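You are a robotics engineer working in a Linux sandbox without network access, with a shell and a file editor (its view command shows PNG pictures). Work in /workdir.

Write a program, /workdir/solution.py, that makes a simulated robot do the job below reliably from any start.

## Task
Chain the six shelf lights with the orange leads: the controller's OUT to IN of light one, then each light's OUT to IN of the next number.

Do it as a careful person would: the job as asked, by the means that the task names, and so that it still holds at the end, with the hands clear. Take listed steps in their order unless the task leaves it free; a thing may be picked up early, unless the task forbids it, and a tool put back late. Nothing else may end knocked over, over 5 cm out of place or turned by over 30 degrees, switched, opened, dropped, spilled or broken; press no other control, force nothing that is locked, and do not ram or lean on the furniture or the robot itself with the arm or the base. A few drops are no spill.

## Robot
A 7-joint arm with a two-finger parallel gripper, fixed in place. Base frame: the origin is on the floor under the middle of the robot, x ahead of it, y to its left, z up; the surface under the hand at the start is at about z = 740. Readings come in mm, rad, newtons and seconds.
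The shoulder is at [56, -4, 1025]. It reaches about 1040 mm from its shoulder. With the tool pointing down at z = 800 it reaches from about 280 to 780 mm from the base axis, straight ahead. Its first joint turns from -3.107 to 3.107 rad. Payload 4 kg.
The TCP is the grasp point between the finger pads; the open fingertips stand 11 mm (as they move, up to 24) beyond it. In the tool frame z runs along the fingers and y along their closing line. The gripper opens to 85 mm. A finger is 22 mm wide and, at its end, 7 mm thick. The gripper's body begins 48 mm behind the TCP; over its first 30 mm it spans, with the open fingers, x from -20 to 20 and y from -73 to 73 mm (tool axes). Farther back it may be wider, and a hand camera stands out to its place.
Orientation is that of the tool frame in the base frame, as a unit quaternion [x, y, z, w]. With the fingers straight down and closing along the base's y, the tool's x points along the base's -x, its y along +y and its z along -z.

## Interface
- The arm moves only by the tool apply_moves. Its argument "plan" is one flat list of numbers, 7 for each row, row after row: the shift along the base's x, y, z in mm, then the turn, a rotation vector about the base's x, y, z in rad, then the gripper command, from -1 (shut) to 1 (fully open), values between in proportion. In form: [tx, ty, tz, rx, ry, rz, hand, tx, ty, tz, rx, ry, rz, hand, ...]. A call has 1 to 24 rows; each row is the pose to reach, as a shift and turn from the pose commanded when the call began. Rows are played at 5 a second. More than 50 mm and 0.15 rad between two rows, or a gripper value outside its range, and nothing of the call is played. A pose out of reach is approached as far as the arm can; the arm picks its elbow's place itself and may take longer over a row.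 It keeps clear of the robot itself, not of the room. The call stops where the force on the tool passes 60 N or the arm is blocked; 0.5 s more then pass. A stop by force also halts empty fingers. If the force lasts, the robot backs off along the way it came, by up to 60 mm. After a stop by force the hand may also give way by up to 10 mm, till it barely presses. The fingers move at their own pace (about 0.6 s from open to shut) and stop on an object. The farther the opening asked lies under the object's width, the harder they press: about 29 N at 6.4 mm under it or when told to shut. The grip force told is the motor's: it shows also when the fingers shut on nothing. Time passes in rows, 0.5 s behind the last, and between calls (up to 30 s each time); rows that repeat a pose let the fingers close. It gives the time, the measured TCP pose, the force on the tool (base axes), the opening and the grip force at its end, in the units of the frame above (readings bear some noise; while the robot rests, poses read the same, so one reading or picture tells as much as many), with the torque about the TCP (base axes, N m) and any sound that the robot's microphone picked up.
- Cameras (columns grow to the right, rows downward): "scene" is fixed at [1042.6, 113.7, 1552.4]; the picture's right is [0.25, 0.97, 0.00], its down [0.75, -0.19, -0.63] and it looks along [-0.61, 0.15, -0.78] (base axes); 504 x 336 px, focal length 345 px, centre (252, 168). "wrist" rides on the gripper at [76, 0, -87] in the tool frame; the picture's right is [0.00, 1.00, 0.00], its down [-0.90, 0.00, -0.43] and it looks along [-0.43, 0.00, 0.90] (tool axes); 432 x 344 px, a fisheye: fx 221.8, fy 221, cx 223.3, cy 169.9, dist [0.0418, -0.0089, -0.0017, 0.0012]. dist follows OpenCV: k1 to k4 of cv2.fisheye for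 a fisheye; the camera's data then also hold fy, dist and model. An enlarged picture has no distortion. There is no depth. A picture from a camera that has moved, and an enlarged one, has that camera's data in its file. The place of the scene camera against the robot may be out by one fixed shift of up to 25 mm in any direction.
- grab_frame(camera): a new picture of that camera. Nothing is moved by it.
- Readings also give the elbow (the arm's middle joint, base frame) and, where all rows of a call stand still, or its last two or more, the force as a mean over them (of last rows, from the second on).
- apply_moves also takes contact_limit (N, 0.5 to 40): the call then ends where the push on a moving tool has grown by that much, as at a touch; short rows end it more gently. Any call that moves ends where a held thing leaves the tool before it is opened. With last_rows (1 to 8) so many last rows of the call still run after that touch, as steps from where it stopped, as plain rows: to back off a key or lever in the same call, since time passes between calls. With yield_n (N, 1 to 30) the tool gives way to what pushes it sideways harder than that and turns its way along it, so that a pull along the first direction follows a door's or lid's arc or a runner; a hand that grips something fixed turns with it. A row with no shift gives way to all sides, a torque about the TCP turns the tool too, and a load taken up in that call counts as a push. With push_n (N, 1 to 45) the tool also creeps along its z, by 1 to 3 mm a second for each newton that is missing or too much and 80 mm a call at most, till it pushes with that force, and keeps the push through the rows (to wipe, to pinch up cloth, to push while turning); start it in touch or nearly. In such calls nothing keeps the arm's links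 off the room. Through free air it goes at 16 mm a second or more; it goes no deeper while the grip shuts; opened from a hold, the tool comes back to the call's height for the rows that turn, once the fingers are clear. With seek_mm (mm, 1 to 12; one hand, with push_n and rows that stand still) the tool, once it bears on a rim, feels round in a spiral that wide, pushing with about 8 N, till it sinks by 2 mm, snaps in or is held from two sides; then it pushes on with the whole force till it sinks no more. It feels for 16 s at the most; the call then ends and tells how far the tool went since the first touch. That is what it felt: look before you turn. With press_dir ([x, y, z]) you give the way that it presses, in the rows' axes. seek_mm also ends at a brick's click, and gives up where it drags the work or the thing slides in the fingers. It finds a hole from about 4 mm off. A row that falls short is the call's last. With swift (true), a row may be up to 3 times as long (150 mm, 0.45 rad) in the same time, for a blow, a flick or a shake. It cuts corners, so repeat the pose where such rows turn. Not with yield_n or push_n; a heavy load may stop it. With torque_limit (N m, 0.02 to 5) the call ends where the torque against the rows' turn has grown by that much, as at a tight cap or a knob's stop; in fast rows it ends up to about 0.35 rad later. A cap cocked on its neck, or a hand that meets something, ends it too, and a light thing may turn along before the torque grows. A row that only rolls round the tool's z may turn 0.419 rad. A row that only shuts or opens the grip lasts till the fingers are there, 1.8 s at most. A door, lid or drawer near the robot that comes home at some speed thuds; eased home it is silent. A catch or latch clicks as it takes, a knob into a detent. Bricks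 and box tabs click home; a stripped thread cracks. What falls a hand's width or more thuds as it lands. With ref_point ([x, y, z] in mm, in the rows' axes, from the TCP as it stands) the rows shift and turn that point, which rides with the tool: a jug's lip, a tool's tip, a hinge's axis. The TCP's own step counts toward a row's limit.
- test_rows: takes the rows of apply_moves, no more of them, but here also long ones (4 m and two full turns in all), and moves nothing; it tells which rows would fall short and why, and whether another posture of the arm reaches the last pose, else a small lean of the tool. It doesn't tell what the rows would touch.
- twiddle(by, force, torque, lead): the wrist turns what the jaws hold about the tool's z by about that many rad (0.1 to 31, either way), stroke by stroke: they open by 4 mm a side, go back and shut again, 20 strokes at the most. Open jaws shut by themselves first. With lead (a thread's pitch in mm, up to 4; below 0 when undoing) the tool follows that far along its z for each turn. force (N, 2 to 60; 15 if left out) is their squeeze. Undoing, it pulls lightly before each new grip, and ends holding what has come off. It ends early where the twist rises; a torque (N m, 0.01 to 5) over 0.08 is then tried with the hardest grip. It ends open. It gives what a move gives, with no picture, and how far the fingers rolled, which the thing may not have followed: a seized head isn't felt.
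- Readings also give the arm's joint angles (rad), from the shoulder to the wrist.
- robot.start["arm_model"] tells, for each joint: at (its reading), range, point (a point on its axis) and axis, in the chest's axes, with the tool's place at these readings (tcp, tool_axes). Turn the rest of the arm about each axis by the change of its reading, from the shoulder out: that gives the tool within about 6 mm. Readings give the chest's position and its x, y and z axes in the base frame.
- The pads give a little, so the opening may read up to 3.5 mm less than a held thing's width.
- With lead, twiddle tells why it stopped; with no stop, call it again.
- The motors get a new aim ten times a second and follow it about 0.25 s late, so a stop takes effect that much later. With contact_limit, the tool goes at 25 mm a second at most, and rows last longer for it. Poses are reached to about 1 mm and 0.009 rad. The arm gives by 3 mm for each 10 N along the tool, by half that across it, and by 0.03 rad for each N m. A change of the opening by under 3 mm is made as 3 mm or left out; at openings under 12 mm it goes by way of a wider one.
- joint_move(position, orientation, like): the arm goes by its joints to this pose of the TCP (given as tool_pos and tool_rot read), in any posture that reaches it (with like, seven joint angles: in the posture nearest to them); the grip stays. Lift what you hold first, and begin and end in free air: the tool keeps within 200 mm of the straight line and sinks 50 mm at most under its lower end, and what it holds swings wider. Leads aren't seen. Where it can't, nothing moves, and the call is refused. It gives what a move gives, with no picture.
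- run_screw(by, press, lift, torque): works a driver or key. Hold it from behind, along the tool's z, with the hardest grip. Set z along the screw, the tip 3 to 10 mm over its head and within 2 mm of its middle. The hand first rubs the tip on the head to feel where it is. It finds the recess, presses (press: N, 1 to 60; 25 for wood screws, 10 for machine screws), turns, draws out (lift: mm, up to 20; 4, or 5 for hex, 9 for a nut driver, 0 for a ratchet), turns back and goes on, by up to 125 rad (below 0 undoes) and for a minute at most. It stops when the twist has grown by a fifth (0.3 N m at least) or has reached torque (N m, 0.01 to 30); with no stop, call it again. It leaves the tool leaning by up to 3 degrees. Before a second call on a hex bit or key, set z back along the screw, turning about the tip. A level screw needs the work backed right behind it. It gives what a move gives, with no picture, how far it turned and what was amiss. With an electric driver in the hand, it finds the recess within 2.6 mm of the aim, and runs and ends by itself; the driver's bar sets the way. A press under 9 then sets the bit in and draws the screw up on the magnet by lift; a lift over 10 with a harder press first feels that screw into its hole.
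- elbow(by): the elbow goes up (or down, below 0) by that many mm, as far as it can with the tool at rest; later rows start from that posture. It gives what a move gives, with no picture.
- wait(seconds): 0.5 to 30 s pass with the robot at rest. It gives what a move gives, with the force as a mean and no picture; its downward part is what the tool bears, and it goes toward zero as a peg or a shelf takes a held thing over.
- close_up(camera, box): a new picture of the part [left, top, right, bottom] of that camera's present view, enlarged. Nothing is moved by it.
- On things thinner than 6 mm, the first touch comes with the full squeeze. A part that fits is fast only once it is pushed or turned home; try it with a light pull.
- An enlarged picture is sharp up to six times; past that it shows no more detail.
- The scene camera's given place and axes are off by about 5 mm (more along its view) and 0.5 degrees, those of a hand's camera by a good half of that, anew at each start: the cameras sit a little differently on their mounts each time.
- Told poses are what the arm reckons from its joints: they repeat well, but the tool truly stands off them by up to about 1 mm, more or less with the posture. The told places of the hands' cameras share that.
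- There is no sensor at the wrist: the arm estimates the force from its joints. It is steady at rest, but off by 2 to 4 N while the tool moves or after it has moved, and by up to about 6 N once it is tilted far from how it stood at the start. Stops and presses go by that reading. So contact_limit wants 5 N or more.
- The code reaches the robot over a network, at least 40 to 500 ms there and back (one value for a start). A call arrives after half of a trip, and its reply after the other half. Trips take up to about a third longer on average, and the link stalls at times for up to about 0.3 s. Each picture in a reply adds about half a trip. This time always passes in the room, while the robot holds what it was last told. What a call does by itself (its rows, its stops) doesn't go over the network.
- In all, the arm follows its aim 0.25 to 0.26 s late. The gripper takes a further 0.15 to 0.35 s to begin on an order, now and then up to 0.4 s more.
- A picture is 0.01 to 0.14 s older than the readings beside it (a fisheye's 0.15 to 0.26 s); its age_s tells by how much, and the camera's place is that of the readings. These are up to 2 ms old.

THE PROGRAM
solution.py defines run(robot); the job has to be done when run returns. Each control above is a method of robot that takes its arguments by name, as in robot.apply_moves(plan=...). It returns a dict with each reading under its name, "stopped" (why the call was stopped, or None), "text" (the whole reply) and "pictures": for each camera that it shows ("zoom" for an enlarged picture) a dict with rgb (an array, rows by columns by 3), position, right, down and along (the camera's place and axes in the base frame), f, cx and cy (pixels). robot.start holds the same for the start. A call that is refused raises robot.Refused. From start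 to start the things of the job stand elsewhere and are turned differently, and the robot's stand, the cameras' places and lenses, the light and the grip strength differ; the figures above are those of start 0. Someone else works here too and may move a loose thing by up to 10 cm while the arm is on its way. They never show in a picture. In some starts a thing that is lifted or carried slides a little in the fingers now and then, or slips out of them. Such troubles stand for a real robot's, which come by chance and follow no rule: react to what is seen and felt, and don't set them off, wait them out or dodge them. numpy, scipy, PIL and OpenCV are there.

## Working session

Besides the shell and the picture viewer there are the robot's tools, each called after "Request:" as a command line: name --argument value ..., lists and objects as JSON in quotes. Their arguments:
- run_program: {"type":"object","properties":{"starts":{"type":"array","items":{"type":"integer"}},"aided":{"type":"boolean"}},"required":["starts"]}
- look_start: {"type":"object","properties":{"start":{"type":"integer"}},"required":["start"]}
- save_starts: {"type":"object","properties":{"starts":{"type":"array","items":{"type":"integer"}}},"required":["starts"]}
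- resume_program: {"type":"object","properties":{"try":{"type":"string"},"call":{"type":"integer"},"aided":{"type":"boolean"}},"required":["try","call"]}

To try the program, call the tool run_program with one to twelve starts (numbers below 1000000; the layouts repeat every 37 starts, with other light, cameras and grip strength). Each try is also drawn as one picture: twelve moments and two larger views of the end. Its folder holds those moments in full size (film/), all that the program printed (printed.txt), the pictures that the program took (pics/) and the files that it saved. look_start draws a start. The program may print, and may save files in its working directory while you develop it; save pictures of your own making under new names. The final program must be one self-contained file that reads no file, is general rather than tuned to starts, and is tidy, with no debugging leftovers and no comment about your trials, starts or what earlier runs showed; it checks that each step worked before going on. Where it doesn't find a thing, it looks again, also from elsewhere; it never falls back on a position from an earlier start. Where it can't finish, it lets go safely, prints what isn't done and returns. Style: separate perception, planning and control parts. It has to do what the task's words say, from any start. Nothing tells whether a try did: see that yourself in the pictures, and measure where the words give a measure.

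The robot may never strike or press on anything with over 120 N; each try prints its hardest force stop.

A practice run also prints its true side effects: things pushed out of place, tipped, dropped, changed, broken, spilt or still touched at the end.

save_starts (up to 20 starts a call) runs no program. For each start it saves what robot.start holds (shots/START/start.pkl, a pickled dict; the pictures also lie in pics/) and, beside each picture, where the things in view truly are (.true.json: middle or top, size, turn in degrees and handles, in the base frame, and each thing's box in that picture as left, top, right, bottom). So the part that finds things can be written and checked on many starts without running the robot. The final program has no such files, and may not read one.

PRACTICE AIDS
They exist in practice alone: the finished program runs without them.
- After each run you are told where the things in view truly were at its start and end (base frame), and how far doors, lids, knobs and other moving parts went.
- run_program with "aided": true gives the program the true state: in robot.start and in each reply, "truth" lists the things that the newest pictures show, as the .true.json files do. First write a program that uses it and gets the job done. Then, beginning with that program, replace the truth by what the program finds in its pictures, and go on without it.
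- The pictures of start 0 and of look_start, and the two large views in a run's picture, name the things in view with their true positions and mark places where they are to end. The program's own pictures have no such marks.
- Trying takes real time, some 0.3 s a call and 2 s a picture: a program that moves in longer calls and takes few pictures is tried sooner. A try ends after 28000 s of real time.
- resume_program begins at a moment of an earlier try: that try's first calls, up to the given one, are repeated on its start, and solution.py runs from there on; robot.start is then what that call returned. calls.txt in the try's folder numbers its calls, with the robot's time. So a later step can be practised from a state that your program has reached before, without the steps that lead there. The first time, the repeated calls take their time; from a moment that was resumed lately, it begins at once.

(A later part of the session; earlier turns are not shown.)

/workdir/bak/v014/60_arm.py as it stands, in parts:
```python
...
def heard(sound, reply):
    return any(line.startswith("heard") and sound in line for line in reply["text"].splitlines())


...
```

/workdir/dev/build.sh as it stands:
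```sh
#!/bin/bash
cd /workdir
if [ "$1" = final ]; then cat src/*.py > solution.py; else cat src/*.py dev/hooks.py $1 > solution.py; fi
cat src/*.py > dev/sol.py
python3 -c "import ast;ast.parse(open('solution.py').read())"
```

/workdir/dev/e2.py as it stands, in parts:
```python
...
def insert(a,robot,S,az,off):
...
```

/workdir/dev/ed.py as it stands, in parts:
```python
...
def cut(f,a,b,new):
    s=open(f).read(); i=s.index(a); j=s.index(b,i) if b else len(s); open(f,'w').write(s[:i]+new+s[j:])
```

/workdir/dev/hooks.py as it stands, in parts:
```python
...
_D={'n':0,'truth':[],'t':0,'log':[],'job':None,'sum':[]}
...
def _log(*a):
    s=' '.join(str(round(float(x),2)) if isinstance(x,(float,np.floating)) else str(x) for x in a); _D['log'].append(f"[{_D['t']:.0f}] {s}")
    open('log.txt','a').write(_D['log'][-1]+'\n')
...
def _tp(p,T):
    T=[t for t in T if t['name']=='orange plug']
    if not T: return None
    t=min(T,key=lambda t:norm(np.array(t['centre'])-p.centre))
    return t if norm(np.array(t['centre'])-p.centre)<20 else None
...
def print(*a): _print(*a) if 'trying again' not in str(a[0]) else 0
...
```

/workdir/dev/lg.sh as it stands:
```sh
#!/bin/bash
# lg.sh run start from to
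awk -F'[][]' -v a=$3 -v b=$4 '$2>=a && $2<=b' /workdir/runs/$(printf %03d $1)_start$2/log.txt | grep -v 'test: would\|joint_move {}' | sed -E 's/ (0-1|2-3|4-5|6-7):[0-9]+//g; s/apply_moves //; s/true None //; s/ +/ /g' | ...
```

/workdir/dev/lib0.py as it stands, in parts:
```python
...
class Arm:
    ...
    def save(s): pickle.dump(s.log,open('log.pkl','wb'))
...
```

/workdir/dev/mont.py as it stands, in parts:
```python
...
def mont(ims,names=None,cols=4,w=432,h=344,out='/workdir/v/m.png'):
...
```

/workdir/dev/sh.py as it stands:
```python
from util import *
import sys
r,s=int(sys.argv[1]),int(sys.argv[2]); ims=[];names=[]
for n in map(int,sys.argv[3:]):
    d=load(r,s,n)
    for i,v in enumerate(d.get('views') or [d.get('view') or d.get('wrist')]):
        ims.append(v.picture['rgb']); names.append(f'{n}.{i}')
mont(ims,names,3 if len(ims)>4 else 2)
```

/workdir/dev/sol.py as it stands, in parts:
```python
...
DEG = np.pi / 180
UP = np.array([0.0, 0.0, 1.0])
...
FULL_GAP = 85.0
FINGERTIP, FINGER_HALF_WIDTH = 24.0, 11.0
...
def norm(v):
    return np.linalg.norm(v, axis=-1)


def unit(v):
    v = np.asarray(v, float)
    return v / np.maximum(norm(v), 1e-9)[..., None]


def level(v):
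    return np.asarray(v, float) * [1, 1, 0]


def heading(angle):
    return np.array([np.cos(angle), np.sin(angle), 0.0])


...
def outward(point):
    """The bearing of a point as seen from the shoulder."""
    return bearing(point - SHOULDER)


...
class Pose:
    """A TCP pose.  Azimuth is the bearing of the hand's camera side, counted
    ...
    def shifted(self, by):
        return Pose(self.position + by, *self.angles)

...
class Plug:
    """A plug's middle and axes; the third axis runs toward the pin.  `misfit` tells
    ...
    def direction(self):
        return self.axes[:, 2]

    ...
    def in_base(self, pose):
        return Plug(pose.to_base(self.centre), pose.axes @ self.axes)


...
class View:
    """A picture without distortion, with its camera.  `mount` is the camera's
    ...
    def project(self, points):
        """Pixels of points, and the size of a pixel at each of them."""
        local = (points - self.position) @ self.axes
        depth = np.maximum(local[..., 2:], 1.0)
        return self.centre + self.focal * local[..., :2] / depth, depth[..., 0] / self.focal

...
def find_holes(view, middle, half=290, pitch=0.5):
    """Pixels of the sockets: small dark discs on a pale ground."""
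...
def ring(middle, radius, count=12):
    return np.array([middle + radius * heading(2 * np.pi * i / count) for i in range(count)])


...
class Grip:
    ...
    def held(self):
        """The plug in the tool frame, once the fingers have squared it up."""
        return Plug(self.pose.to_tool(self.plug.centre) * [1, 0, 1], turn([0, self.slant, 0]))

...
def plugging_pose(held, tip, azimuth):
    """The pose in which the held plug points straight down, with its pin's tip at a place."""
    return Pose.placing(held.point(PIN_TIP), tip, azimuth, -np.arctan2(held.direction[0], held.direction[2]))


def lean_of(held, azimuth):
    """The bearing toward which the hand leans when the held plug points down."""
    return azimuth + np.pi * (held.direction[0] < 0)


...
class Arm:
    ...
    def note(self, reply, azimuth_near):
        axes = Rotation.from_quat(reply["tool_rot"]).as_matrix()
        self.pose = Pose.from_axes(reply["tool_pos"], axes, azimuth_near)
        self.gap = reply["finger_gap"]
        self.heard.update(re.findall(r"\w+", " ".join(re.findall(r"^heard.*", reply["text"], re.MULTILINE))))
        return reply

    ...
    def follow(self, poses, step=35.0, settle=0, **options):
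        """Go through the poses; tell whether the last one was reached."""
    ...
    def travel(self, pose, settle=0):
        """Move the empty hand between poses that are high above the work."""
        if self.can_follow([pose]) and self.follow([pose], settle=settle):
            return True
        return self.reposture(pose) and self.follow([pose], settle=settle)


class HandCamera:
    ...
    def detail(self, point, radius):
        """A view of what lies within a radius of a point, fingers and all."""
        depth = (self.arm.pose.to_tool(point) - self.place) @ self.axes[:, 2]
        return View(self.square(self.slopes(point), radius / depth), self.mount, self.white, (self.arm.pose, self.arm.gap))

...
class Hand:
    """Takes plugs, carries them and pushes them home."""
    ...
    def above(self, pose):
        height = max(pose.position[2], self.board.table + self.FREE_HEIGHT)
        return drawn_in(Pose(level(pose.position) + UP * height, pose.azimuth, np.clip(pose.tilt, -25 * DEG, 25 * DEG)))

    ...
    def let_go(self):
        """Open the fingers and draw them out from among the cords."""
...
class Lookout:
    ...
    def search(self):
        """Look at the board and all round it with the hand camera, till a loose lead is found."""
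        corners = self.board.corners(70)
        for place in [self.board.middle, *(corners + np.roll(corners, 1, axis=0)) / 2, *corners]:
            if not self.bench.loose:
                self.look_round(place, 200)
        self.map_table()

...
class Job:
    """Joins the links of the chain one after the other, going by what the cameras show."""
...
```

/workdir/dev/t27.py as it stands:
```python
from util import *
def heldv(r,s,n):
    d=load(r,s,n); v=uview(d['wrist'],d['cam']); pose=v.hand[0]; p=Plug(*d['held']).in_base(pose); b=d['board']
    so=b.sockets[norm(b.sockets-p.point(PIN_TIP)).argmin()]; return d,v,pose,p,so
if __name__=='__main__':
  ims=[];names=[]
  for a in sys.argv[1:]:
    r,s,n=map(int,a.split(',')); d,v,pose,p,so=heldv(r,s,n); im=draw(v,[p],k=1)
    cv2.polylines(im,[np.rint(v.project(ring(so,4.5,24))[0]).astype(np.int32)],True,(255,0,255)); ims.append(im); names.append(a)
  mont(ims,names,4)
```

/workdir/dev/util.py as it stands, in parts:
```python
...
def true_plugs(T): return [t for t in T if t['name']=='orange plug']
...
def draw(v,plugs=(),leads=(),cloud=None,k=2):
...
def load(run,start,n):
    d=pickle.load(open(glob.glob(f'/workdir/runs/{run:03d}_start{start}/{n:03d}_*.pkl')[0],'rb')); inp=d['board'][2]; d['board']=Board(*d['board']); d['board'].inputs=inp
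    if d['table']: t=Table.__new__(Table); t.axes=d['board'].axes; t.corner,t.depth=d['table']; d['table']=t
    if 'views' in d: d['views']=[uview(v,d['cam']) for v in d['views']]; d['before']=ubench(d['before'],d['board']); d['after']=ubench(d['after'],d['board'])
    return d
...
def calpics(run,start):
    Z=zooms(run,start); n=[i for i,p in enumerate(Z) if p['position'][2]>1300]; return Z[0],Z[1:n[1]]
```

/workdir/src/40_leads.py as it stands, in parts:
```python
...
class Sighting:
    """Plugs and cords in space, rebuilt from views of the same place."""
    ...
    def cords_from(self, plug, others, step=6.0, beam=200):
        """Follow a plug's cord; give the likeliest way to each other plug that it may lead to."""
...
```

View /workdir/v/m.png

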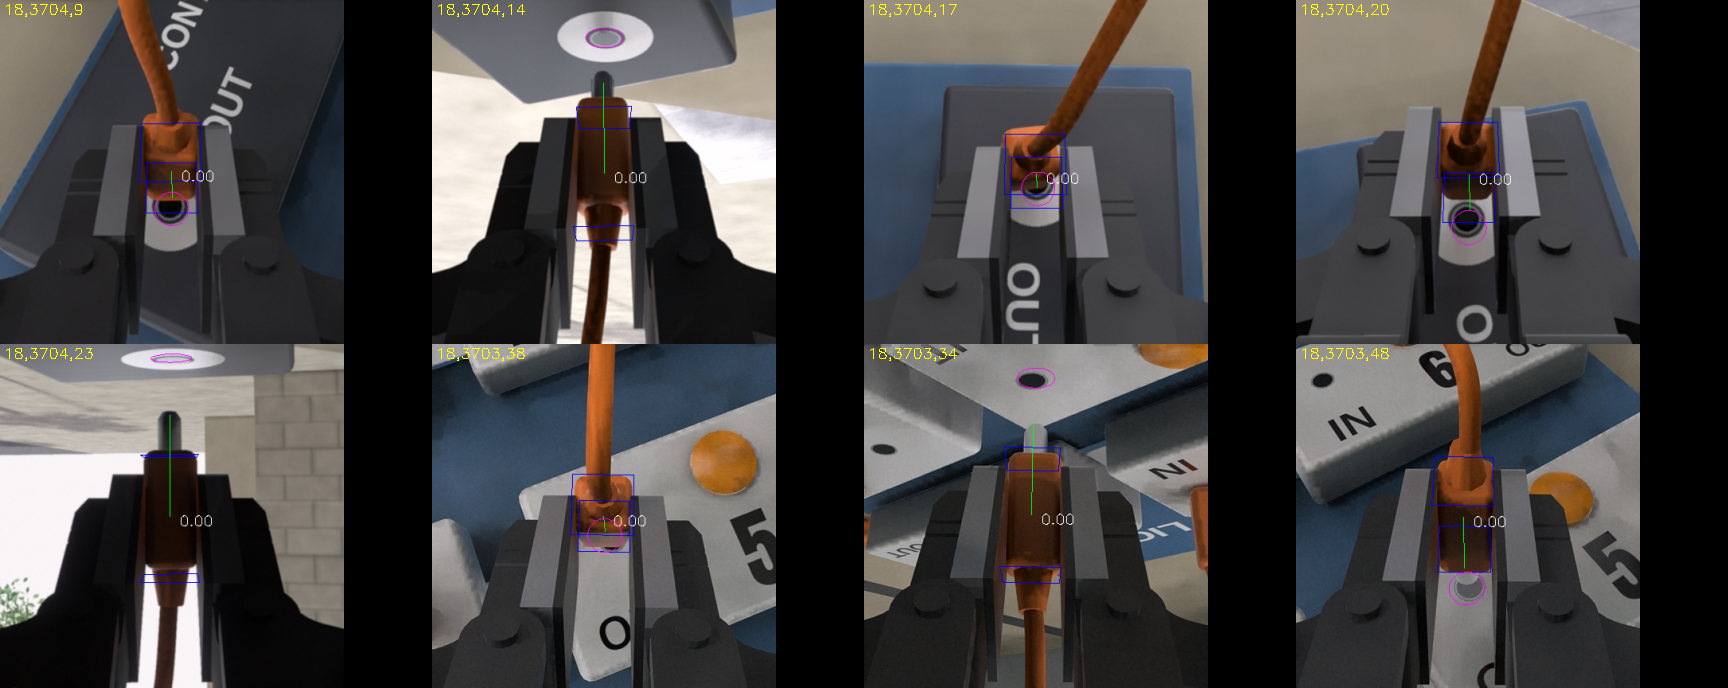

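```bash
cd /workdir
cat > dev/t28.py <<'E'
from t27 import *
rows=[]
for f in sorted(glob.glob('runs/01[47]_start*/*held.pkl')):
    r,s,n=int(f[5:8]),int(f.split('start')[1].split('/')[0]),int(f.split('/')[-1][:3])
    d,v,pose,p,so=heldv(r,s,n); T=[t for t in true_plugs(v.picture['truth']) if norm(p.centre-t['centre'])<15]
    if not T: continue
    t=T[0]; e=np.array(t['centre'])-p.centre; h=Plug(*d['held']); sl=np.arcsin(h.direction[0])/DEG
    a=load(r,s,n-1); pl=Plug(*a['plug']) if 'plug' in a else None
    flat=pl is not None and abs(pl.direction[2])<1e-6
    lean=heading(lean_of(h,pose.azimuth))
    rows.append((r,s,n,sl,flat,e@lean,e@np.cross(UP,lean),e[2],t['tilt'],d['board'].top-776.5))
R=np.array(rows,float); np.save('v/held.npy',R); print(t)
for nm,m in (('flat',R[:,4]==1),('other',R[:,4]==0)):
    X=R[m][:,5:9]; print(nm,len(X),'mean',X.mean(0),'sd',X.std(0),'p5',np.percentile(X,3,0),'p95',np.percentile(X,97,0),'corr top',np.corrcoef(R[m,5],R[m,9])[0,1])
for k in np.unique(R[:,:2],axis=0):
    m=(R[:,:2]==k).all(1); print(k,f'{R[m,9][0]:.1f}',R[m&(R[:,4]==1),5],R[m&(R[:,4]==0),5])
E
python3 dev/t28.py
```

```text
{'name': 'orange plug', 'centre': [580.0, 290.0, 810.0], 'size': [12.0, 12.0, 44.0], 'yaw': -25.0, 'tilt': 2, 'foot_top_z': [788.0, 832.0]}
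flat 134 mean [ 0.1 -0.  -1.4  1.4] sd [0.9 0.4 0.9 1.4] p5 [-1.5 -0.8 -3.6  0. ] p95 [ 2.   0.7 -0.   5. ] corr top -0.424954495855408
other 56 mean [ 0.2  0.1 -0.9  2.1] sd [1.3 0.5 1.3 1.6] p5 [-1.9 -0.9 -2.6  0. ] p95 [2.9 1.  1.4 5.4] corr top -0.1090284950180499
[14.  0.] -0.2 [ 1.2  0.7  0.6  0.9  1.5  0.9  0.9 -0.9 -0.   0.3] [ 3.  -0.9  0.6]
[14.  1.] -0.2 [-0.9  2.4 -0.7  0.1  0.4 -0.  -0.7 -0.5 -0.2] [1.5]
[14.  2.] 0.4 [ 3.   1.2  1.5  0.2  0.5  0.2  0.7 -0.1] [0.6 0.8 2.6 0.1]
[14.  3.] 2.0 [-1.6 -2.1 -1.3 -1.5 -0.7 -1.8 -1.3] [ 0.5 -0.   0.3]
[14.  7.] 0.7 [ 0.7  0.2 -0.   0.3 -0.5 -0.1  0.3 -0.3] [ 1.8  1.6 -0.2]
[14.  8.] 0.4 [ 0.   2.2 -0.3  2.   1.5 -0.2  1.   0.5] [-0.3 -0.2  0.3 -0.6]
[14.  9.] 0.6 [ 0.3  2.4  0.5 -1.7 -0.4 -0.3  0.9] [-0.7 -0.1  0.2 -0.1]
[14. 11.] -0.1 [ 0.4 -0.4  1.2 -0.1  0.7 -0.2  0.1] [ 0.5 -0.3  2.1]
[17.  4.] 0.1 [-0.5 -0.1  0.1 -0.7 -0.  -0.5 -0.1] [-0.1 -0.9 -0.5]
[17.  5.] 0.6 [-0.7 -0.6 -0.  -0.8 -0.1 -0.2 -0.  -0.3] [ 0.8 -0.7]
[17.  6.] -0.1 [-0.  -0.4 -0.4 -0.8 -0.  -0.1  0.2] [-1.8  0.  -1.1]
[17. 10.] 0.6 [ 0.2  0.8 -0.1 -1.5 -1.1 -0.3 -0.7] [ 0.4  0.7 -0.2]
[17. 38.] -0.4 [1.2 1.5 1.7 0. ] [ 0.  -0.2  0.9  5.2  2.8  1.2  1.8]
[17. 39.] 0.5 [-0.6 -0.7 -0.1 -0.8 -0.1 -0.9 -0.5 -0.4] [-1.1 -0.2]
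[17. 44.] 0.0 [ 0.3  0.   0.5 -0.1 -0.1  0.3  0. ] [-1.3 -0.1 -0.6]
[17. 45.] 0.0 [ 0.7 -0.4  0.2  0.9  0.3 -0.3  0.6] [-2.  -0.6 -0.6]
[17. 46.] 0.1 [-0.5 -0.5  0.1 -0.5 -0.1  0.5 -0.7] [-2.3 -1.7 -0.8]
[17. 48.] -0.8 [-1.1  1.5 -0.2 -0.4  0.8  0.8  1.4  0.8] [ 0.8 -0.5]
```

```bash
cd /workdir
W=170 dev/lg.sh 18 3701 470 1130 | grep -v ' aim \| held ' | sed -E 's/\([0-9]+,-7[0-9],6\)-\([0-9]+,-7[0-9],6\):[0-9]+//'
```

```text
[504] {'contact_limit': 24.0} [517.9, 355.5, 802.6] F [-0.5, -0.8, 0.9] gap 12.2 ["stopped in row 18
[524] {'push_n': 18, 'seek_mm': 8} [514.1, 365.2, 802.8] F [-3.5, 3.1, 7.4] gap 12.2 ['the tool went since the first touch: [5.8, 3.4, 0.0]']
[528] {'contact_limit': 38.0} [515.9, 364.9, 802.5] F [-1.4, -2.1, 1.9] gap 12.2 ["stopped in row 15
[544] look 24 4 xxxxxx...... (404,-35,10)-(416,253,6):1 (430,177,6)-(427,-110,9):1 strays [(14, -161, 6)]
[563] look 25 3 xxxxxx...... (404,-35,10)-(416,253,6):1 (430,177,6)-(427,-110,9):1 strays [(13, -161, 6)]
[576] look 26 4 xxxxxx...... (404,-35,10)-(416,253,6):1 (430,177,6)-(427,-110,9):1 strays [(13, -161, 6)]
[576] plan open 8.62 grip [416 253 6] pitch 0 c 0.56 slant 30 az 0 roll 0 -> 6 az 80 aside 1 spot ([218, -101], -155)
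[639] {'contact_limit': 24.0} [545.2, 448.6, 805.2] F [2.2, -0.5, 1.1] gap 12.2 ['heard: snap', "stopped in row 18
[656] look 29 4 xxxxxxx..... 6-(235,-71,12):7 (158,38,26)-(13,-161,6):9 (430,177,6)-(427,-110,9):1 strays []
[656] plan close 1.5 grip [235 -71 12] pitch 7 c 0.44 slant -52 az -2 roll 0 -> 7 az 20 aside 22 spot None
[692] {'contact_limit': 24.0} [484.6, 359.0, 807.6] F [-0.5, 2.8, -0.9] gap 12.2 ["stopped in row 13
[696] {'contact_limit': 38.0} [484.8, 359.6, 799.7] F [-1.9, 2.7, 2.5] gap 12.2 ['heard: snap', "stopped in row 18
[711] look 32 4 xxxxxxxx.... (158,38,26)-(13,-161,6):9 (430,177,6)-(427,-110,9):1 strays []
[711] plan open 3.89 grip [430 177 6] pitch 0 c 0.49 slant 35 az 2 roll 0 -> 9 az 121 aside 0 spot ([421, 190], -25)
[762] {'contact_limit': 24.0} [617.3, 233.7, 805.5] F [2.1, -0.6, -0.1] gap 12.2 ['heard: snap', "stopped in row 17
[782] look 35 4 xxxxxxxx.x.. (440,187,6)-9:24 (158,38,26)-(13,-161,6):9 strays []
[782] plan close 2.68 grip [440 187 6] pitch 0 c 1.28 slant -42 az -183 roll 0 -> 8 az -23 aside 0 spot None
[826] {'contact_limit': 24.0} [524.7, 314.5, 804.5] F [-0.5, 2.1, 0.0] gap 12.2 ['heard: snap', "stopped in row 17
[840] look 38 4 xxxxxxxxxx.. 9-8:7 (158,38,26)-(13,-161,6):9 strays []
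[840] plan open 10.79 grip [ 13 -161 6] pitch 0 c 0.84 slant -52 az -50 roll 0 -> 11 az -3 aside 0 spot ([349, 280], -25)
[900] {'contact_limit': 24.0} [631.6, 330.4, 803.4] F [-0.5, 3.1, 2.7] gap 12.2 ['heard: snap', "stopped in row 18
[915] look 41 4 xxxxxxxxxx.x 11-(331,281,6):11 8-9:7 strays []
[915] plan open 9.4 grip [260 90 50] pitch 89 c 1.1 slant 15 az 80 roll 0 -> 11 az 69 aside 1 spot ([205, -113], -195)
[954] FAIL the plug's way is blocked (array([645.2, 347.5, 864.2]), 11.5)
[975] look 43 5 xxxxxxxxxx.. (323,272,6)-(282,79,50):21 8-9:10 strays []
[975] plan open 9.09 grip [282 79 50] pitch 27 c 2.17 slant -30 az -118 roll 13 -> 11 az -3 aside 0 spot ([349, 280], -25)
[1037] {'contact_limit': 24.0} [642.6, 344.4, 806.5] F [-0.5, -0.2, 1.9] gap 12.2 ["stopped in row 24
[1056] {'push_n': 18, 'seek_mm': 8} [641.4, 338.2, 806.5] F [-4.6, 4.1, 8.7] gap 12.2 ['the tool went since the first touch: [5.1, 3.9, -0.4]']
[1061] {'contact_limit': 38.0} [644.4, 339.2, 802.8] F [-3.4, -0.9, 2.7] gap 12.2 ["stopped in row 20
[1075] look 46 4 xxxxxxxxxx.. (354,246,10)-(254,84,47):25 8-9:10 strays []
[1075] plan fetch 1.55 grip [254 84 47] pitch -19 c 0.16 slant -108 az 52 roll 0 -> None az 90 aside 10 spot ([256, -127], -90)
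```

```bash
cd /workdir && W=170 dev/lg.sh 18 3701 440 505 | grep -v look;  W=170 dev/lg.sh 18 3701 976 1036 | grep -v look; python3 - <<'E'
import sys; sys.path.insert(0,'dev')
from t27 import *
ims=[];names=[]
for n in (23,45):
    d,v,pose,p,so=heldv(18,3701,n); im=draw(v,[p],k=1)
    cv2.polylines(im,[np.rint(v.project(ring(so,4.5,24))[0]).astype(np.int32)],True,(255,0,255)); ims.append(im); names.append(str(n))
ims.append(load(18,3701,24)['views'][0].picture['rgb']); names.append('24')
sc,Z=calpics(18,3700)
for p in Z[:6]:
    v=View(p); im=p['rgb'].copy(); mid=load(18,3700,1)['board'].middle
    for q in find_holes(v,mid): cv2.circle(im,tuple(np.rint(q).astype(int).tolist()),9,(255,0,255))
    ims.append(im); names.append('cal')
mont(ims,names,3)
E
```

```text
[444] plan open 9.43 grip [ 19 -72 10] pitch -7 c 2.52 slant 35 az 88 roll -15 -> 7 az -76 aside 0 spot ([-1, -131], 135)
[474] aim 22 [ 0. -1.4 -0. ] -
[498] held 23 [-7. -0. 25.5] 35 gap 12.5
[504] {'contact_limit': 24.0} [517.9, 355.5, 802.6] F [-0.5, -0.8, 0.9] gap 12.2 ["stopped in row 18
[1001] aim 44 [ 0.2 -1.1 -0.1] -
[1030] held 45 [ 3.9 -0. 22.7] -30 gap 12.5
```

View /workdir/v/m.png

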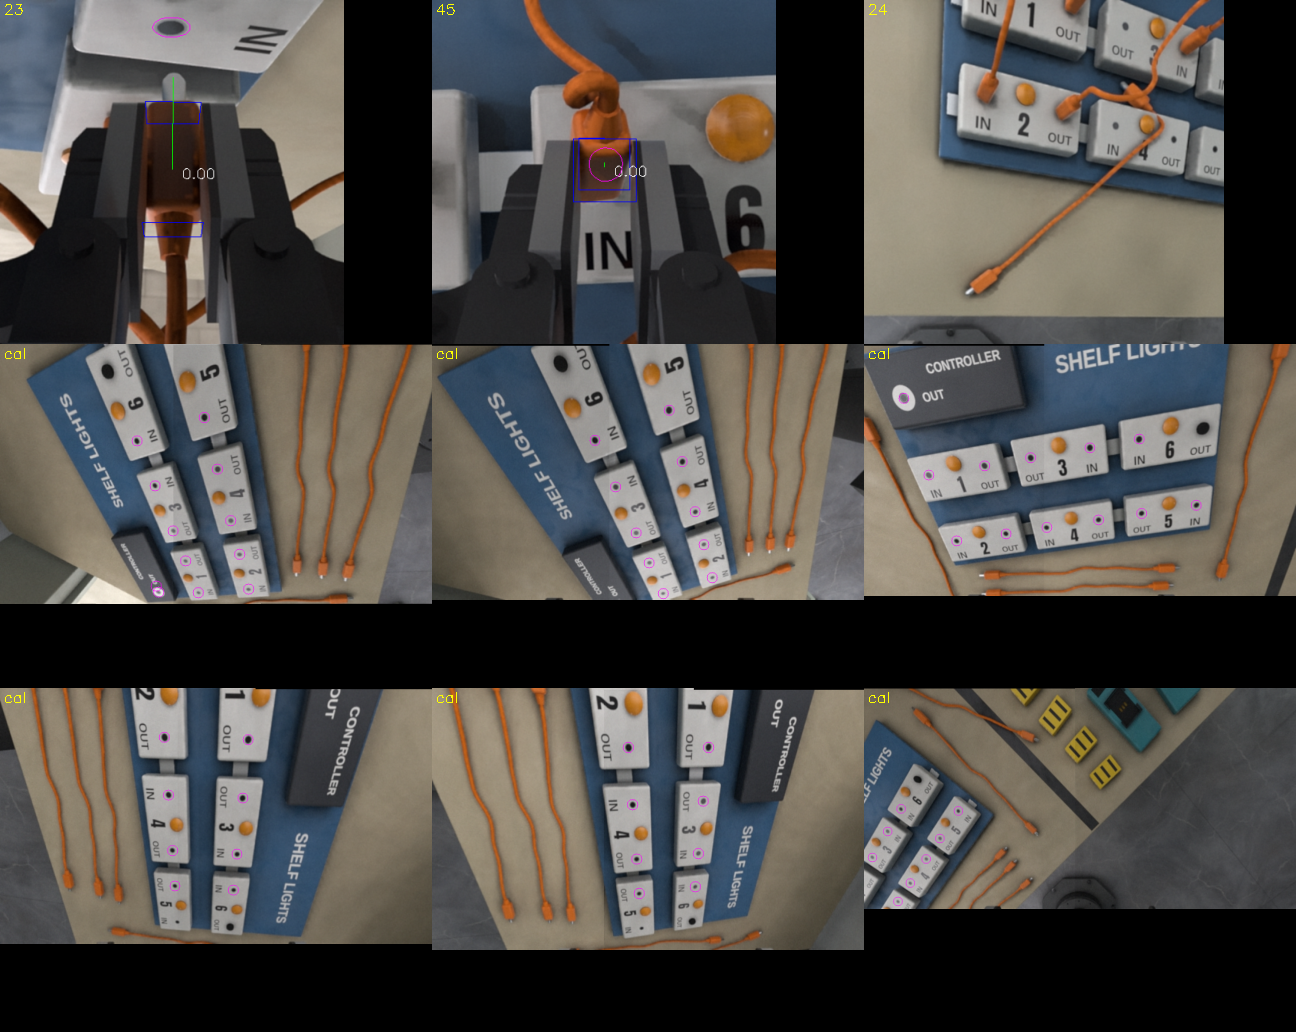

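```bash
cd /workdir
cat > dev/x_probe.py <<'E'

def _rel(arm,ds,**k):
    rows=[[*d,0,0,0,2*arm.opening/FULL_GAP-1] for d in ds]
    return arm.note(arm.robot.apply_moves(plan=np.ravel(rows).astype(float).tolist(),**k),arm.pose.azimuth)
class _Stop(Exception): pass
def _ph(s,held,socket):
    arm=s.arm; start=plugging_pose(held,socket,arm.pose.azimuth); fw=unit(level(start.axes[:,2])); sd=np.cross(UP,fw); M=np.array([fw,sd,UP])
    def tr():
        p=held.in_base(arm.pose); t=_tp(p,s.camera.detail(p.centre,36).picture['truth']); return t and (M@(np.array(t['centre'])-p.centre),t['tilt'])
    P=lambda:M@(arm.pose.position-start.position)
    _log('X true',tr(),'slant',round(np.arcsin(held.direction[0])/DEG))
    arm.follow([start.shifted(8*sd+5*UP)],step=5,settle=2)
    r=_rel(arm,[-UP*.6*(i+1) for i in range(24)],contact_limit=6); _log('X ref',P(),M@r['ft_force'])
    r=_rel(arm,[-UP*1.5]*3); _log('X ref+1.5',P(),M@r['ft_force'])
    r=_rel(arm,[-UP*1.5]*3); _log('X ref+3',P(),M@r['ft_force']); z0=P()[2]
    _rel(arm,[UP*5]*2)
    for o in (6,4.5,3,1.5,-6,-4.5,-3,-1.5,0):
        arm.follow([start.shifted(o*fw+(z0+2)*UP)],step=5,settle=2); a=P()
        r=_rel(arm,[-UP*2,-UP*4,-UP*5,-UP*5]); _log('X hop',o,P()-[a[0],a[1],z0],M@r['ft_force'])
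        if o: _rel(arm,[UP*3,UP*6,UP*6])
    _log('X true',tr()); n=arm.heard['snap']
    for i in range(9):
        r=_rel(arm,[-UP*2]*3); _log('X push',3+2*(i+1),P()-z0*UP,M@r['ft_force'],tr())
        if arm.heard['snap']>n or r['stopped']: break
    _rel(arm,[UP*r['ft_force'][2]*.2]*3)
    _D['cnt']=_D.get('cnt',0)+1
    if _D['cnt']>=3: s.let_go(); raise _Stop()
    return arm.heard['snap']>n
Hand.push_home=_ph
_work=Job.work
def _w(s):
    arm,b=s.arm,s.board
    for k in (0,2,5):
        spot=b.lenses[k]-25*b.axes[:,1]; p=Pose(spot+UP*(FINGERTIP+7),outward(spot)); arm.opening=0
        arm.travel(p.shifted(80*UP)); arm.follow([p],step=20,settle=2)
        r=_rel(arm,[-UP*.6*(i+1) for i in range(24)],contact_limit=6); z=[arm.pose.position[2]-24]; f=[r['ft_force'][2]]
        for _ in range(2): r=_rel(arm,[-UP*1.5]*3); z.append(arm.pose.position[2]-24); f.append(r['ft_force'][2])
        _log('X top',b.top,np.array(z),f,arm.gap); _rel(arm,[UP*10]); arm.follow([p.shifted(120*UP)])
    arm.follow([s.hand.above(arm.pose)]); _work(s)
Job.work=_w
E
dev/build.sh dev/x_probe.py
```

```text
(no output)
```

Request:
run_program --starts '[3703,3704,3711]' --aided true

```text
start 3703: the program ran to its end; ended at 434 s after 337 calls; force stops 0; side effects: none; picture: runs/019_start3703/film.png
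truly, at the start (base frame, mm): orange lead middle [343.0, 497.0, 744.0]; orange plug middle [238.0, 397.0, 746.0], turned -47.0 degrees; orange plug middle [449.0, 596.0, 746.0], turned -47.0 degrees; orange lead middle [497.0, 154.0, 744.0]; orange plug middle [585.0, 39.0, 746.0], turned 39.0 degrees; orange plug middle [428.0, 280.0, 746.0], turned 22.0 degrees; orange lead middle [441.0, 221.0, 744.0]; orange plug middle [547.0, 122.0, 746.0], turned 45.0 degrees; orange plug middle [340.0, 324.0, 746.0], turned 39.0 degrees; orange lead middle [519.0, 225.0, 744.0]; orange plug middle [623.0, 125.0, 746.0], turned 46.0 degrees; orange plug middle [414.0, 325.0, 746.0], turned 46.0 degrees; orange lead middle [851.0, 202.0, 744.0]; orange plug middle [725.0, 130.0, 746.0], turned -60.0 degrees; orange plug middle [975.0, 277.0, 746.0], turned -58.0 degrees; orange lead middle [772.0, 81.0, 744.0]
truly, at the end (base frame, mm): orange lead middle [560.0, 516.0, 835.0]; orange plug middle [558.0, 543.0, 789.0], turned -116.0 degrees; orange plug middle [497.0, 489.0, 788.0], turned -127.0 degrees; orange lead middle [497.0, 154.0, 744.0]; orange plug middle [585.0, 39.0, 746.0], turned 39.0 degrees; orange plug middle [428.0, 280.0, 746.0], turned 21.0 degrees; orange lead middle [441.0, 221.0, 744.0]; orange plug middle [547.0, 122.0, 746.0], turned 45.0 degrees; orange plug middle [340.0, 324.0, 746.0], turned 39.0 degrees; orange lead middle [477.0, 489.0, 813.0]; orange plug middle [373.0, 467.0, 751.0], turned -116.0 degrees; orange plug middle [549.0, 440.0, 792.0], turned -143.0 degrees; orange lead middle [851.0, 202.0, 744.0]; orange plug middle [725.0, 130.0, 746.0], turned -60.0 degrees; orange plug middle [975.0, 277.0, 746.0], turned -58.0 degrees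; orange lead middle [772.0, 81.0, 744.0]
                             ^^^^^^^^^^^^^
<run_path>._Stop

real 692 sim 430.0 [1, 2, 3, 4, 5] oco {'snap': 2} ['board']

start 3704: the program ran to its end; ended at 519 s after 349 calls; force stops 0; side effects: none; picture: runs/019_start3704/film.png
truly, at the start (base frame, mm): orange lead middle [318.0, 492.0, 744.0]; orange plug middle [219.0, 387.0, 746.0], turned -43.0 degrees; orange plug middle [418.0, 597.0, 746.0], turned -43.0 degrees; orange lead middle [365.0, 201.0, 744.0]; orange plug middle [463.0, 94.0, 746.0], turned 42.0 degrees; orange plug middle [268.0, 308.0, 746.0], turned 42.0 degrees; orange lead middle [373.0, 259.0, 744.0]; orange plug middle [475.0, 156.0, 746.0], turned 45.0 degrees; orange plug middle [272.0, 362.0, 746.0], turned 45.0 degrees; orange lead middle [427.0, 249.0, 744.0]; orange plug middle [530.0, 147.0, 746.0], turned 45.0 degrees; orange plug middle [325.0, 351.0, 746.0], turned 45.0 degrees; orange lead middle [659.0, 134.0, 744.0]; orange plug middle [557.0, 31.0, 746.0], turned -45.0 degrees; orange plug middle [761.0, 236.0, 746.0], turned -45.0 degrees; orange lead middle [757.0, 163.0, 744.0]
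truly, at the end (base frame, mm): orange lead middle [439.0, 538.0, 852.0]; orange plug middle [427.0, 492.0, 788.0], turned 63.0 degrees; orange plug middle [490.0, 542.0, 792.0], turned -170.0 degrees; orange lead middle [365.0, 201.0, 744.0]; orange plug middle [463.0, 94.0, 746.0], turned 42.0 degrees; orange plug middle [268.0, 308.0, 746.0], turned 42.0 degrees; orange lead middle [373.0, 259.0, 744.0]; orange plug middle [475.0, 156.0, 746.0], turned 45.0 degrees; orange plug middle [272.0, 362.0, 746.0], turned 45.0 degrees; orange lead middle [427.0, 249.0, 744.0]; orange plug middle [530.0, 147.0, 746.0], turned 45.0 degrees; orange plug middle [325.0, 351.0, 746.0], turned 45.0 degrees; orange lead middle [659.0, 134.0, 744.0]; orange plug middle [557.0, 31.0, 746.0], turned -45.0 degrees; orange plug middle [761.0, 236.0, 746.0], turned -45.0 degrees; orange lead middle [757.0, 163.0, 744.0]
                             ^^^^^^^^^^^^^
<run_path>._Stop

real 778 sim 511.7 [0, 1, 2, 3, 4, 5] opc {'snap': 1} []

start 3711: the program ran to its end; ended at 431 s after 313 calls; force stops 0; side effects: none; picture: runs/019_start3711/film.png
truly, at the start (base frame, mm): orange lead middle [402.0, 510.0, 744.0]; orange plug middle [317.0, 393.0, 746.0], turned -36.0 degrees; orange plug middle [488.0, 627.0, 746.0], turned -36.0 degrees; orange lead middle [503.0, 211.0, 744.0]; orange plug middle [599.0, 102.0, 746.0], turned 41.0 degrees; orange plug middle [408.0, 320.0, 746.0], turned 41.0 degrees; orange lead middle [505.0, 264.0, 744.0]; orange plug middle [607.0, 162.0, 746.0], turned 45.0 degrees; orange plug middle [403.0, 367.0, 746.0], turned 45.0 degrees; orange lead middle [530.0, 290.0, 744.0]; orange plug middle [633.0, 188.0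, 746.0], turned 45.0 degrees; orange plug middle [428.0, 392.0, 746.0], turned 45.0 degrees; orange lead middle [869.0, 226.0, 743.0]; orange plug middle [741.0, 157.0, 746.0], turned -60.0 degrees; orange plug middle [992.0, 301.0, 746.0], turned -54.0 degrees; orange lead middle [764.0, 158.0, 746.0]
truly, at the end (base frame, mm): orange lead middle [583.0, 557.0, 837.0]; orange plug middle [521.0, 531.0, 788.0], turned 29.0 degrees; orange plug middle [582.0, 582.0, 792.0], turned -9.0 degrees; orange lead middle [503.0, 211.0, 744.0]; orange plug middle [599.0, 102.0, 746.0], turned 41.0 degrees; orange plug middle [408.0, 320.0, 746.0], turned 41.0 degrees; orange lead middle [505.0, 264.0, 744.0]; orange plug middle [607.0, 162.0, 746.0], turned 45.0 degrees; orange plug middle [403.0, 367.0, 746.0], turned 45.0 degrees; orange lead middle [530.0, 290.0, 744.0]; orange plug middle [633.0, 188.0, 746.0], turned 45.0 degrees; orange plug middle [428.0, 392.0, 746.0], turned 45.0 degrees; orange lead middle [869.0, 226.0, 743.0]; orange plug middle [741.0, 157.0, 746.0], turned -60.0 degrees; orange plug middle [992.0, 301.0, 746.0], turned -54.0 degrees; orange lead middle [764.0, 158.0, 746.0]
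                             ^^^^^^^^^^^^^
<run_path>._Stop

real 647 sim 423.8 [0, 1, 2, 3, 4, 5] ocp {'snap': 1} []
```

```bash
cd /workdir && grep -h "X top" runs/019_*/log.txt | cut -d' ' -f2-; grep -h " X [rtph][eruo][fusp]\|snap" runs/019_start3704/log.txt | grep -v "X top" | cut -d' ' -f3- | sed -E 's/array//; s/ +/ /g; s/apply_moves.*snap.*/SNAP/' | cut -c1-90 | head -62
```

```text
X top 777.75 [776.3 776.3 776.3] [1.0, 3.8, 5.1] 0.0
X top 777.75 [776.1 776.1 776.1] [2.1, 3.4, 6.3] 0.0
X top 777.75 [776.1 776.1 776.1] [0.4, 2.6, 5.4] 0.0
X top 775.27 [775.6 775.6 775.6] [2.4, 4.2, 7.5] 0.0
X top 775.27 [775.8 775.8 775.8] [-0.9, 2.0, 3.5] 0.0
X top 775.27 [775.7 775.7 775.7] [0.2, 3.6, 5.4] 0.0
X top 776.05 [775.5 775.4 775.4] [-0.2, 2.7, 4.0] 0.0
X top 776.05 [775.4 775.4 775.4] [1.9, 3.4, 6.4] 0.0
X top 776.05 [775.5 775.5 775.5] [1.4, 4.4, 5.9] 0.0
true (([-0.1, 0.4, 0.3]), 1) slant -42
ref [0.1 8.2 0.4] [2. 0. 2.1]
ref+1.5 [-0. 8.2 0.4] [1.9 0.5 4. ]
ref+3 [-0.1 8.1 0.4] [1.8 1.3 7. ]
hop 6 [-0.3 0.1 -0.2] [0.7 2.7 2.9]
hop 4.5 [-0.2 0.2 -0.1] [1.7 0.9 4.1]
hop 3 [-0.4 -0.3 -0.7] [0.2 1. 3.7]
hop 1.5 [ 0.8 -0.4 -1.3] [1.8 0.8 3.4]
hop -6 [-0.3 0.1 -0.1] [-0.4 2.2 5.6]
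hop -4.5 [-0.4 0.2 -0.1] [2. 1.9 2.7]
hop -3 [-0.2 -0. -0.1] [3.1 2.2 2.6]
hop -1.5 [ 0.4 0.1 -0.1] [1.9 1.3 4.5]
hop 0 [ 1. -0.5 -1.3] [1.4 0.7 2. ]
true (([-0.8, -0.1, 0.5]), 0)
push 5 [ 0.9 0.1 -1.9] [1.9 0.1 4.3] (([-0.9, -0.2, 0.1]), 0)
push 7 [ 0.8 -0. -2.5] [1.5 1.1 4.7] (([-0.7, -0.1, -0.3]), 0)
push 9 [ 0.7 -0.2 -2.9] [1.7 3. 7.6] (([-0.6, 0.1, 0.1]), 0)
push 11 [ 0.7 -0.2 -3.9] [ 1.3 2.9 10.1] (([-0.6, 0.1, 0.1]), 0)
push 13 [ 0.7 -0.2 -4.3] [ 1. 3. 12.5] (([-0.6, 0.1, 0.4]), 0)
push 15 [ 0.6 -0.3 -4.5] [ 0.9 3.4 14.2] (([-0.6, 0.2, 0.6]), 0)
push 17 [ 0.5 -0.3 -5. ] [ 0.6 4.2 16.8] (([-0.5, 0.2, 0.1]), 0)
push 19 [ 0.5 0. -5.5] [ 0.4 5. 19.6] (([-0.6, -0.2, 0.5]), 1)
push 21 [ 0.4 -0. -5.9] [ 0.7 5.4 21.4] (([-0.5, -0.2, -0.1]), 1)
true (([-0.9, 0.3, 0.1]), 1) slant 35
ref [-0. 8.5 -0. ] [-0.2 -1. 1.9]
ref+1.5 [-0. 8.5 -0. ] [-0.3 -1.7 4. ]
ref+3 [-0.1 8.5 -0. ] [-0.6 -2.7 7. ]
hop 6 [-0.1 -0.2 0.3] [-1.3 -1.3 6.5]
hop 4.5 [-0.2 0.4 -0.1] [-0.4 -2. 4.2]
hop 3 [-1.7 0.4 -1. ] [-2.2 -1.4 0.8]
hop 1.5 [-0.2 0. -0.7] [-0.8 -2.3 2.3]
hop -6 [-0.3 -0. 0. ] [ 0.3 -2.7 4.3]
hop -4.5 [-0. 0.1 0.1] [-0.9 -0.4 3.3]
hop -3 [-0.2 0.2 0.1] [-0.5 -1.9 4.5]
hop -1.5 [ 1.2 0.3 -0.9] [ 3.4 -0.2 3.9]
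hop 0 [ 0.1 0. -1.1] [-0. -3.1 3.5]
true (([-0.7, -0.5, -0.2]), 1)
push 5 [-0.3 0.2 -1.9] [-0.1 -4.2 6.2] (([-0.9, -0.4, 0.6]), 2)
push 7 [-0.3 0.3 -2.4] [-0.7 -4.2 7.6] (([-1.3, 0.4, 0.1]), 2)
push 9 [-0.2 0.3 -3.4] [-0.3 -4.7 9.3] (([-1. , -0.5, 0.1]), 2)
push 11 [-0.3 0.2 -3.6] [-0.5 -5.5 12. ] (([-1.4, 0.4, 0.3]), 2)
push 13 [-0.3 0.4 -4.2] [-0.2 -5.5 14.3] (([-1. , -0.7, -0.1]), 1)
push 15 [-0.3 0.4 -4.3] [-0.6 -6.9 17.1] (([-0.9, -0.7, -0. ]), 2)
push 17 [-0.3 0.2 -5. ] [-0.9 -8.1 19.7] (([-1.4, 0.4, 0.7]), 2)
push 19 [-0.3 0.2 -5.3] [-1. -8.8 21.6] (([-1.4, 0.4, -0. ]), 2)
 SNAP
push 21 [ 0. 0.3 -9.3] [-0.9 -8.1 19.6] (([-0.8, 0.8, -0. ]), 1)
true (([ 0.3, -0.4, 0.5]), 3) slant 50
ref [-0.2 7.4 -0.2] [ 0. 0. -0.2]
ref+1.5 [-0.2 7.3 -0.3] [-0.8 0.6 2.2]
ref+3 [-0.3 7.3 -0.3] [-1.2 1.1 3.5]
hop 6 [-0.2 -0.3 0. ] [-4.1 0.7 4.3]
hop 4.5 [-0.2 -0.3 -0.1] [-1.5 -0.6 5.1]
hop 3 [-0. -0.1 -0.1] [-0.5 -0.1 4. ]
hop 1.5 [-1. 0.1 -0.9] [-0.8 0. 2.2]
hop -6 [ 0.1 -0. -0.2] [-2.5 0. 2.7]
hop -4.5 [-0. -0.2 0.2] [-1.1 0.5 3.2]
hop -3 [ 0.2 -0. 0.1] [-1.9 0.6 3.6]
hop -1.5 [ 0.5 0. -1. ] [ 0.2 -1.1 3.3]
hop 0 [-0.8 -0.1 -1.1] [-2.2 0.7 1.9]
true (([-0.1, 0.6, 1.1]), 3)
push 5 [-0.3 -0.4 -1.8] [-2.5 2.2 3.6] (([-0.1, 0.6, 0.8]), 3)
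```

```bash
cd /workdir
cat > dev/t29.py <<'E'
from util import *
import multiprocessing as mp, os
def cases():
    C=[]
    for f in sorted(glob.glob('runs/01[78]_start*/log.txt')):
        r,s=int(f[5:8]),int(f.split('start')[1].split('/')[0])
        for l in open(f):
            m=re.match(r'\[\d+\] look (\d+) \d+ ([x.]+) (.*)',l)
            if m and int(m[1])<84:
                a=[i for i in range(12) if m[2][i]=='x' and m[2][i^1]=='.']
                if a:
                    k=re.search(rf'(?:(?<![\d,(-]){a[0]}-\([^)]*\)|\)-{a[0]}):(\d+)',m[3])
                    if not k or int(k[1])>13: C.append((r,s,int(m[1]),a[0],k and int(k[1])))
    return C
def one(c):
    r,s,n,a,old=c; d=load(r,s,n); S=Sighting(d['views'],d['board']); B=d['after']; Sighting.WORST_DOUBT=60
    fr=[p for p in B.free_plugs if norm(p.centre-B.standing[a].centre)<270]; t=time.time()
    if not fr: return ''
    L=S.cords_from(B.standing[a],fr); t=time.time()-t; L2=[l for p in fr for l in S.cords_from(p,[B.standing[a]])]
    return f"{s}.{n}:{old}>{sorted(round(l.doubt) for l in L)}{sorted(round(l.doubt) for l in L2)}".replace(' ','')+(f'({t:.1f}s)' if n%20==3 else '')
if __name__=='__main__':
    with mp.Pool(2) as p: print(' '.join(p.map(one,cases())))
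E
python3 - <<'E'
import sys; sys.path.insert(0,'dev')
from ed import *
cut('src/40_leads.py' if False else '40_leads.py','XXXX','XXXX','') if False else None
print(open('dev/ed.py').read())
E
dev/build.sh; OMP_NUM_THREADS=1 python3 dev/t29.py
```

```text
def sub(f,*pairs):
    s=open(f).read()
    for a,b in pairs:
        assert s.count(a)==1,(f,a,s.count(a)); s=s.replace(a,b)
    open(f,'w').write(s)
def cut(f,a,b,new):
    s=open(f).read(); i=s.index(a); j=s.index(b,i) if b else len(s); open(f,'w').write(s[:i]+new+s[j:])

38.33:29>[][31] 39.30:23>[][16] 3701.35:24>[][23] 3701.51:19>[30][19] 3703.49:17>[19][17]  3703.52:25>[25][] 3703.55:None>[][36] 3703.56:None>[][] 3703.62:None>[][] 3703.63:14>[14][14](0.6s) 3703.66:29>[][29] 3703.67:23>[48][23] 3708.42:30>[][30]  3711.44:24>[][24] 3711.46:None>[][34] 3711.47:None>[][] 3711.48:None>[][] 3711.49:None>[][] 3711.51:None>[][] 3711.52:None>[][53] 3711.53:None>[][] 3711.54:None>[][] 3711.56:None>[][57] 3711.57:None>[][] 3711.58:None>[][44] 3711.59:None>[][49] 3711.61:None>[][55] 3711.62:None>[][34] 3711.63:None>[][48](0.2s) 3711.64:None>[][] 3711.71:22>[40][22] 3711.73:None>[45][]  3711.75:None>[48][] 3711.76:None>[54][] 3711.81:None>[][] 3711.82:None>[39][] 3711.83:None>[44][](0.7s)
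```

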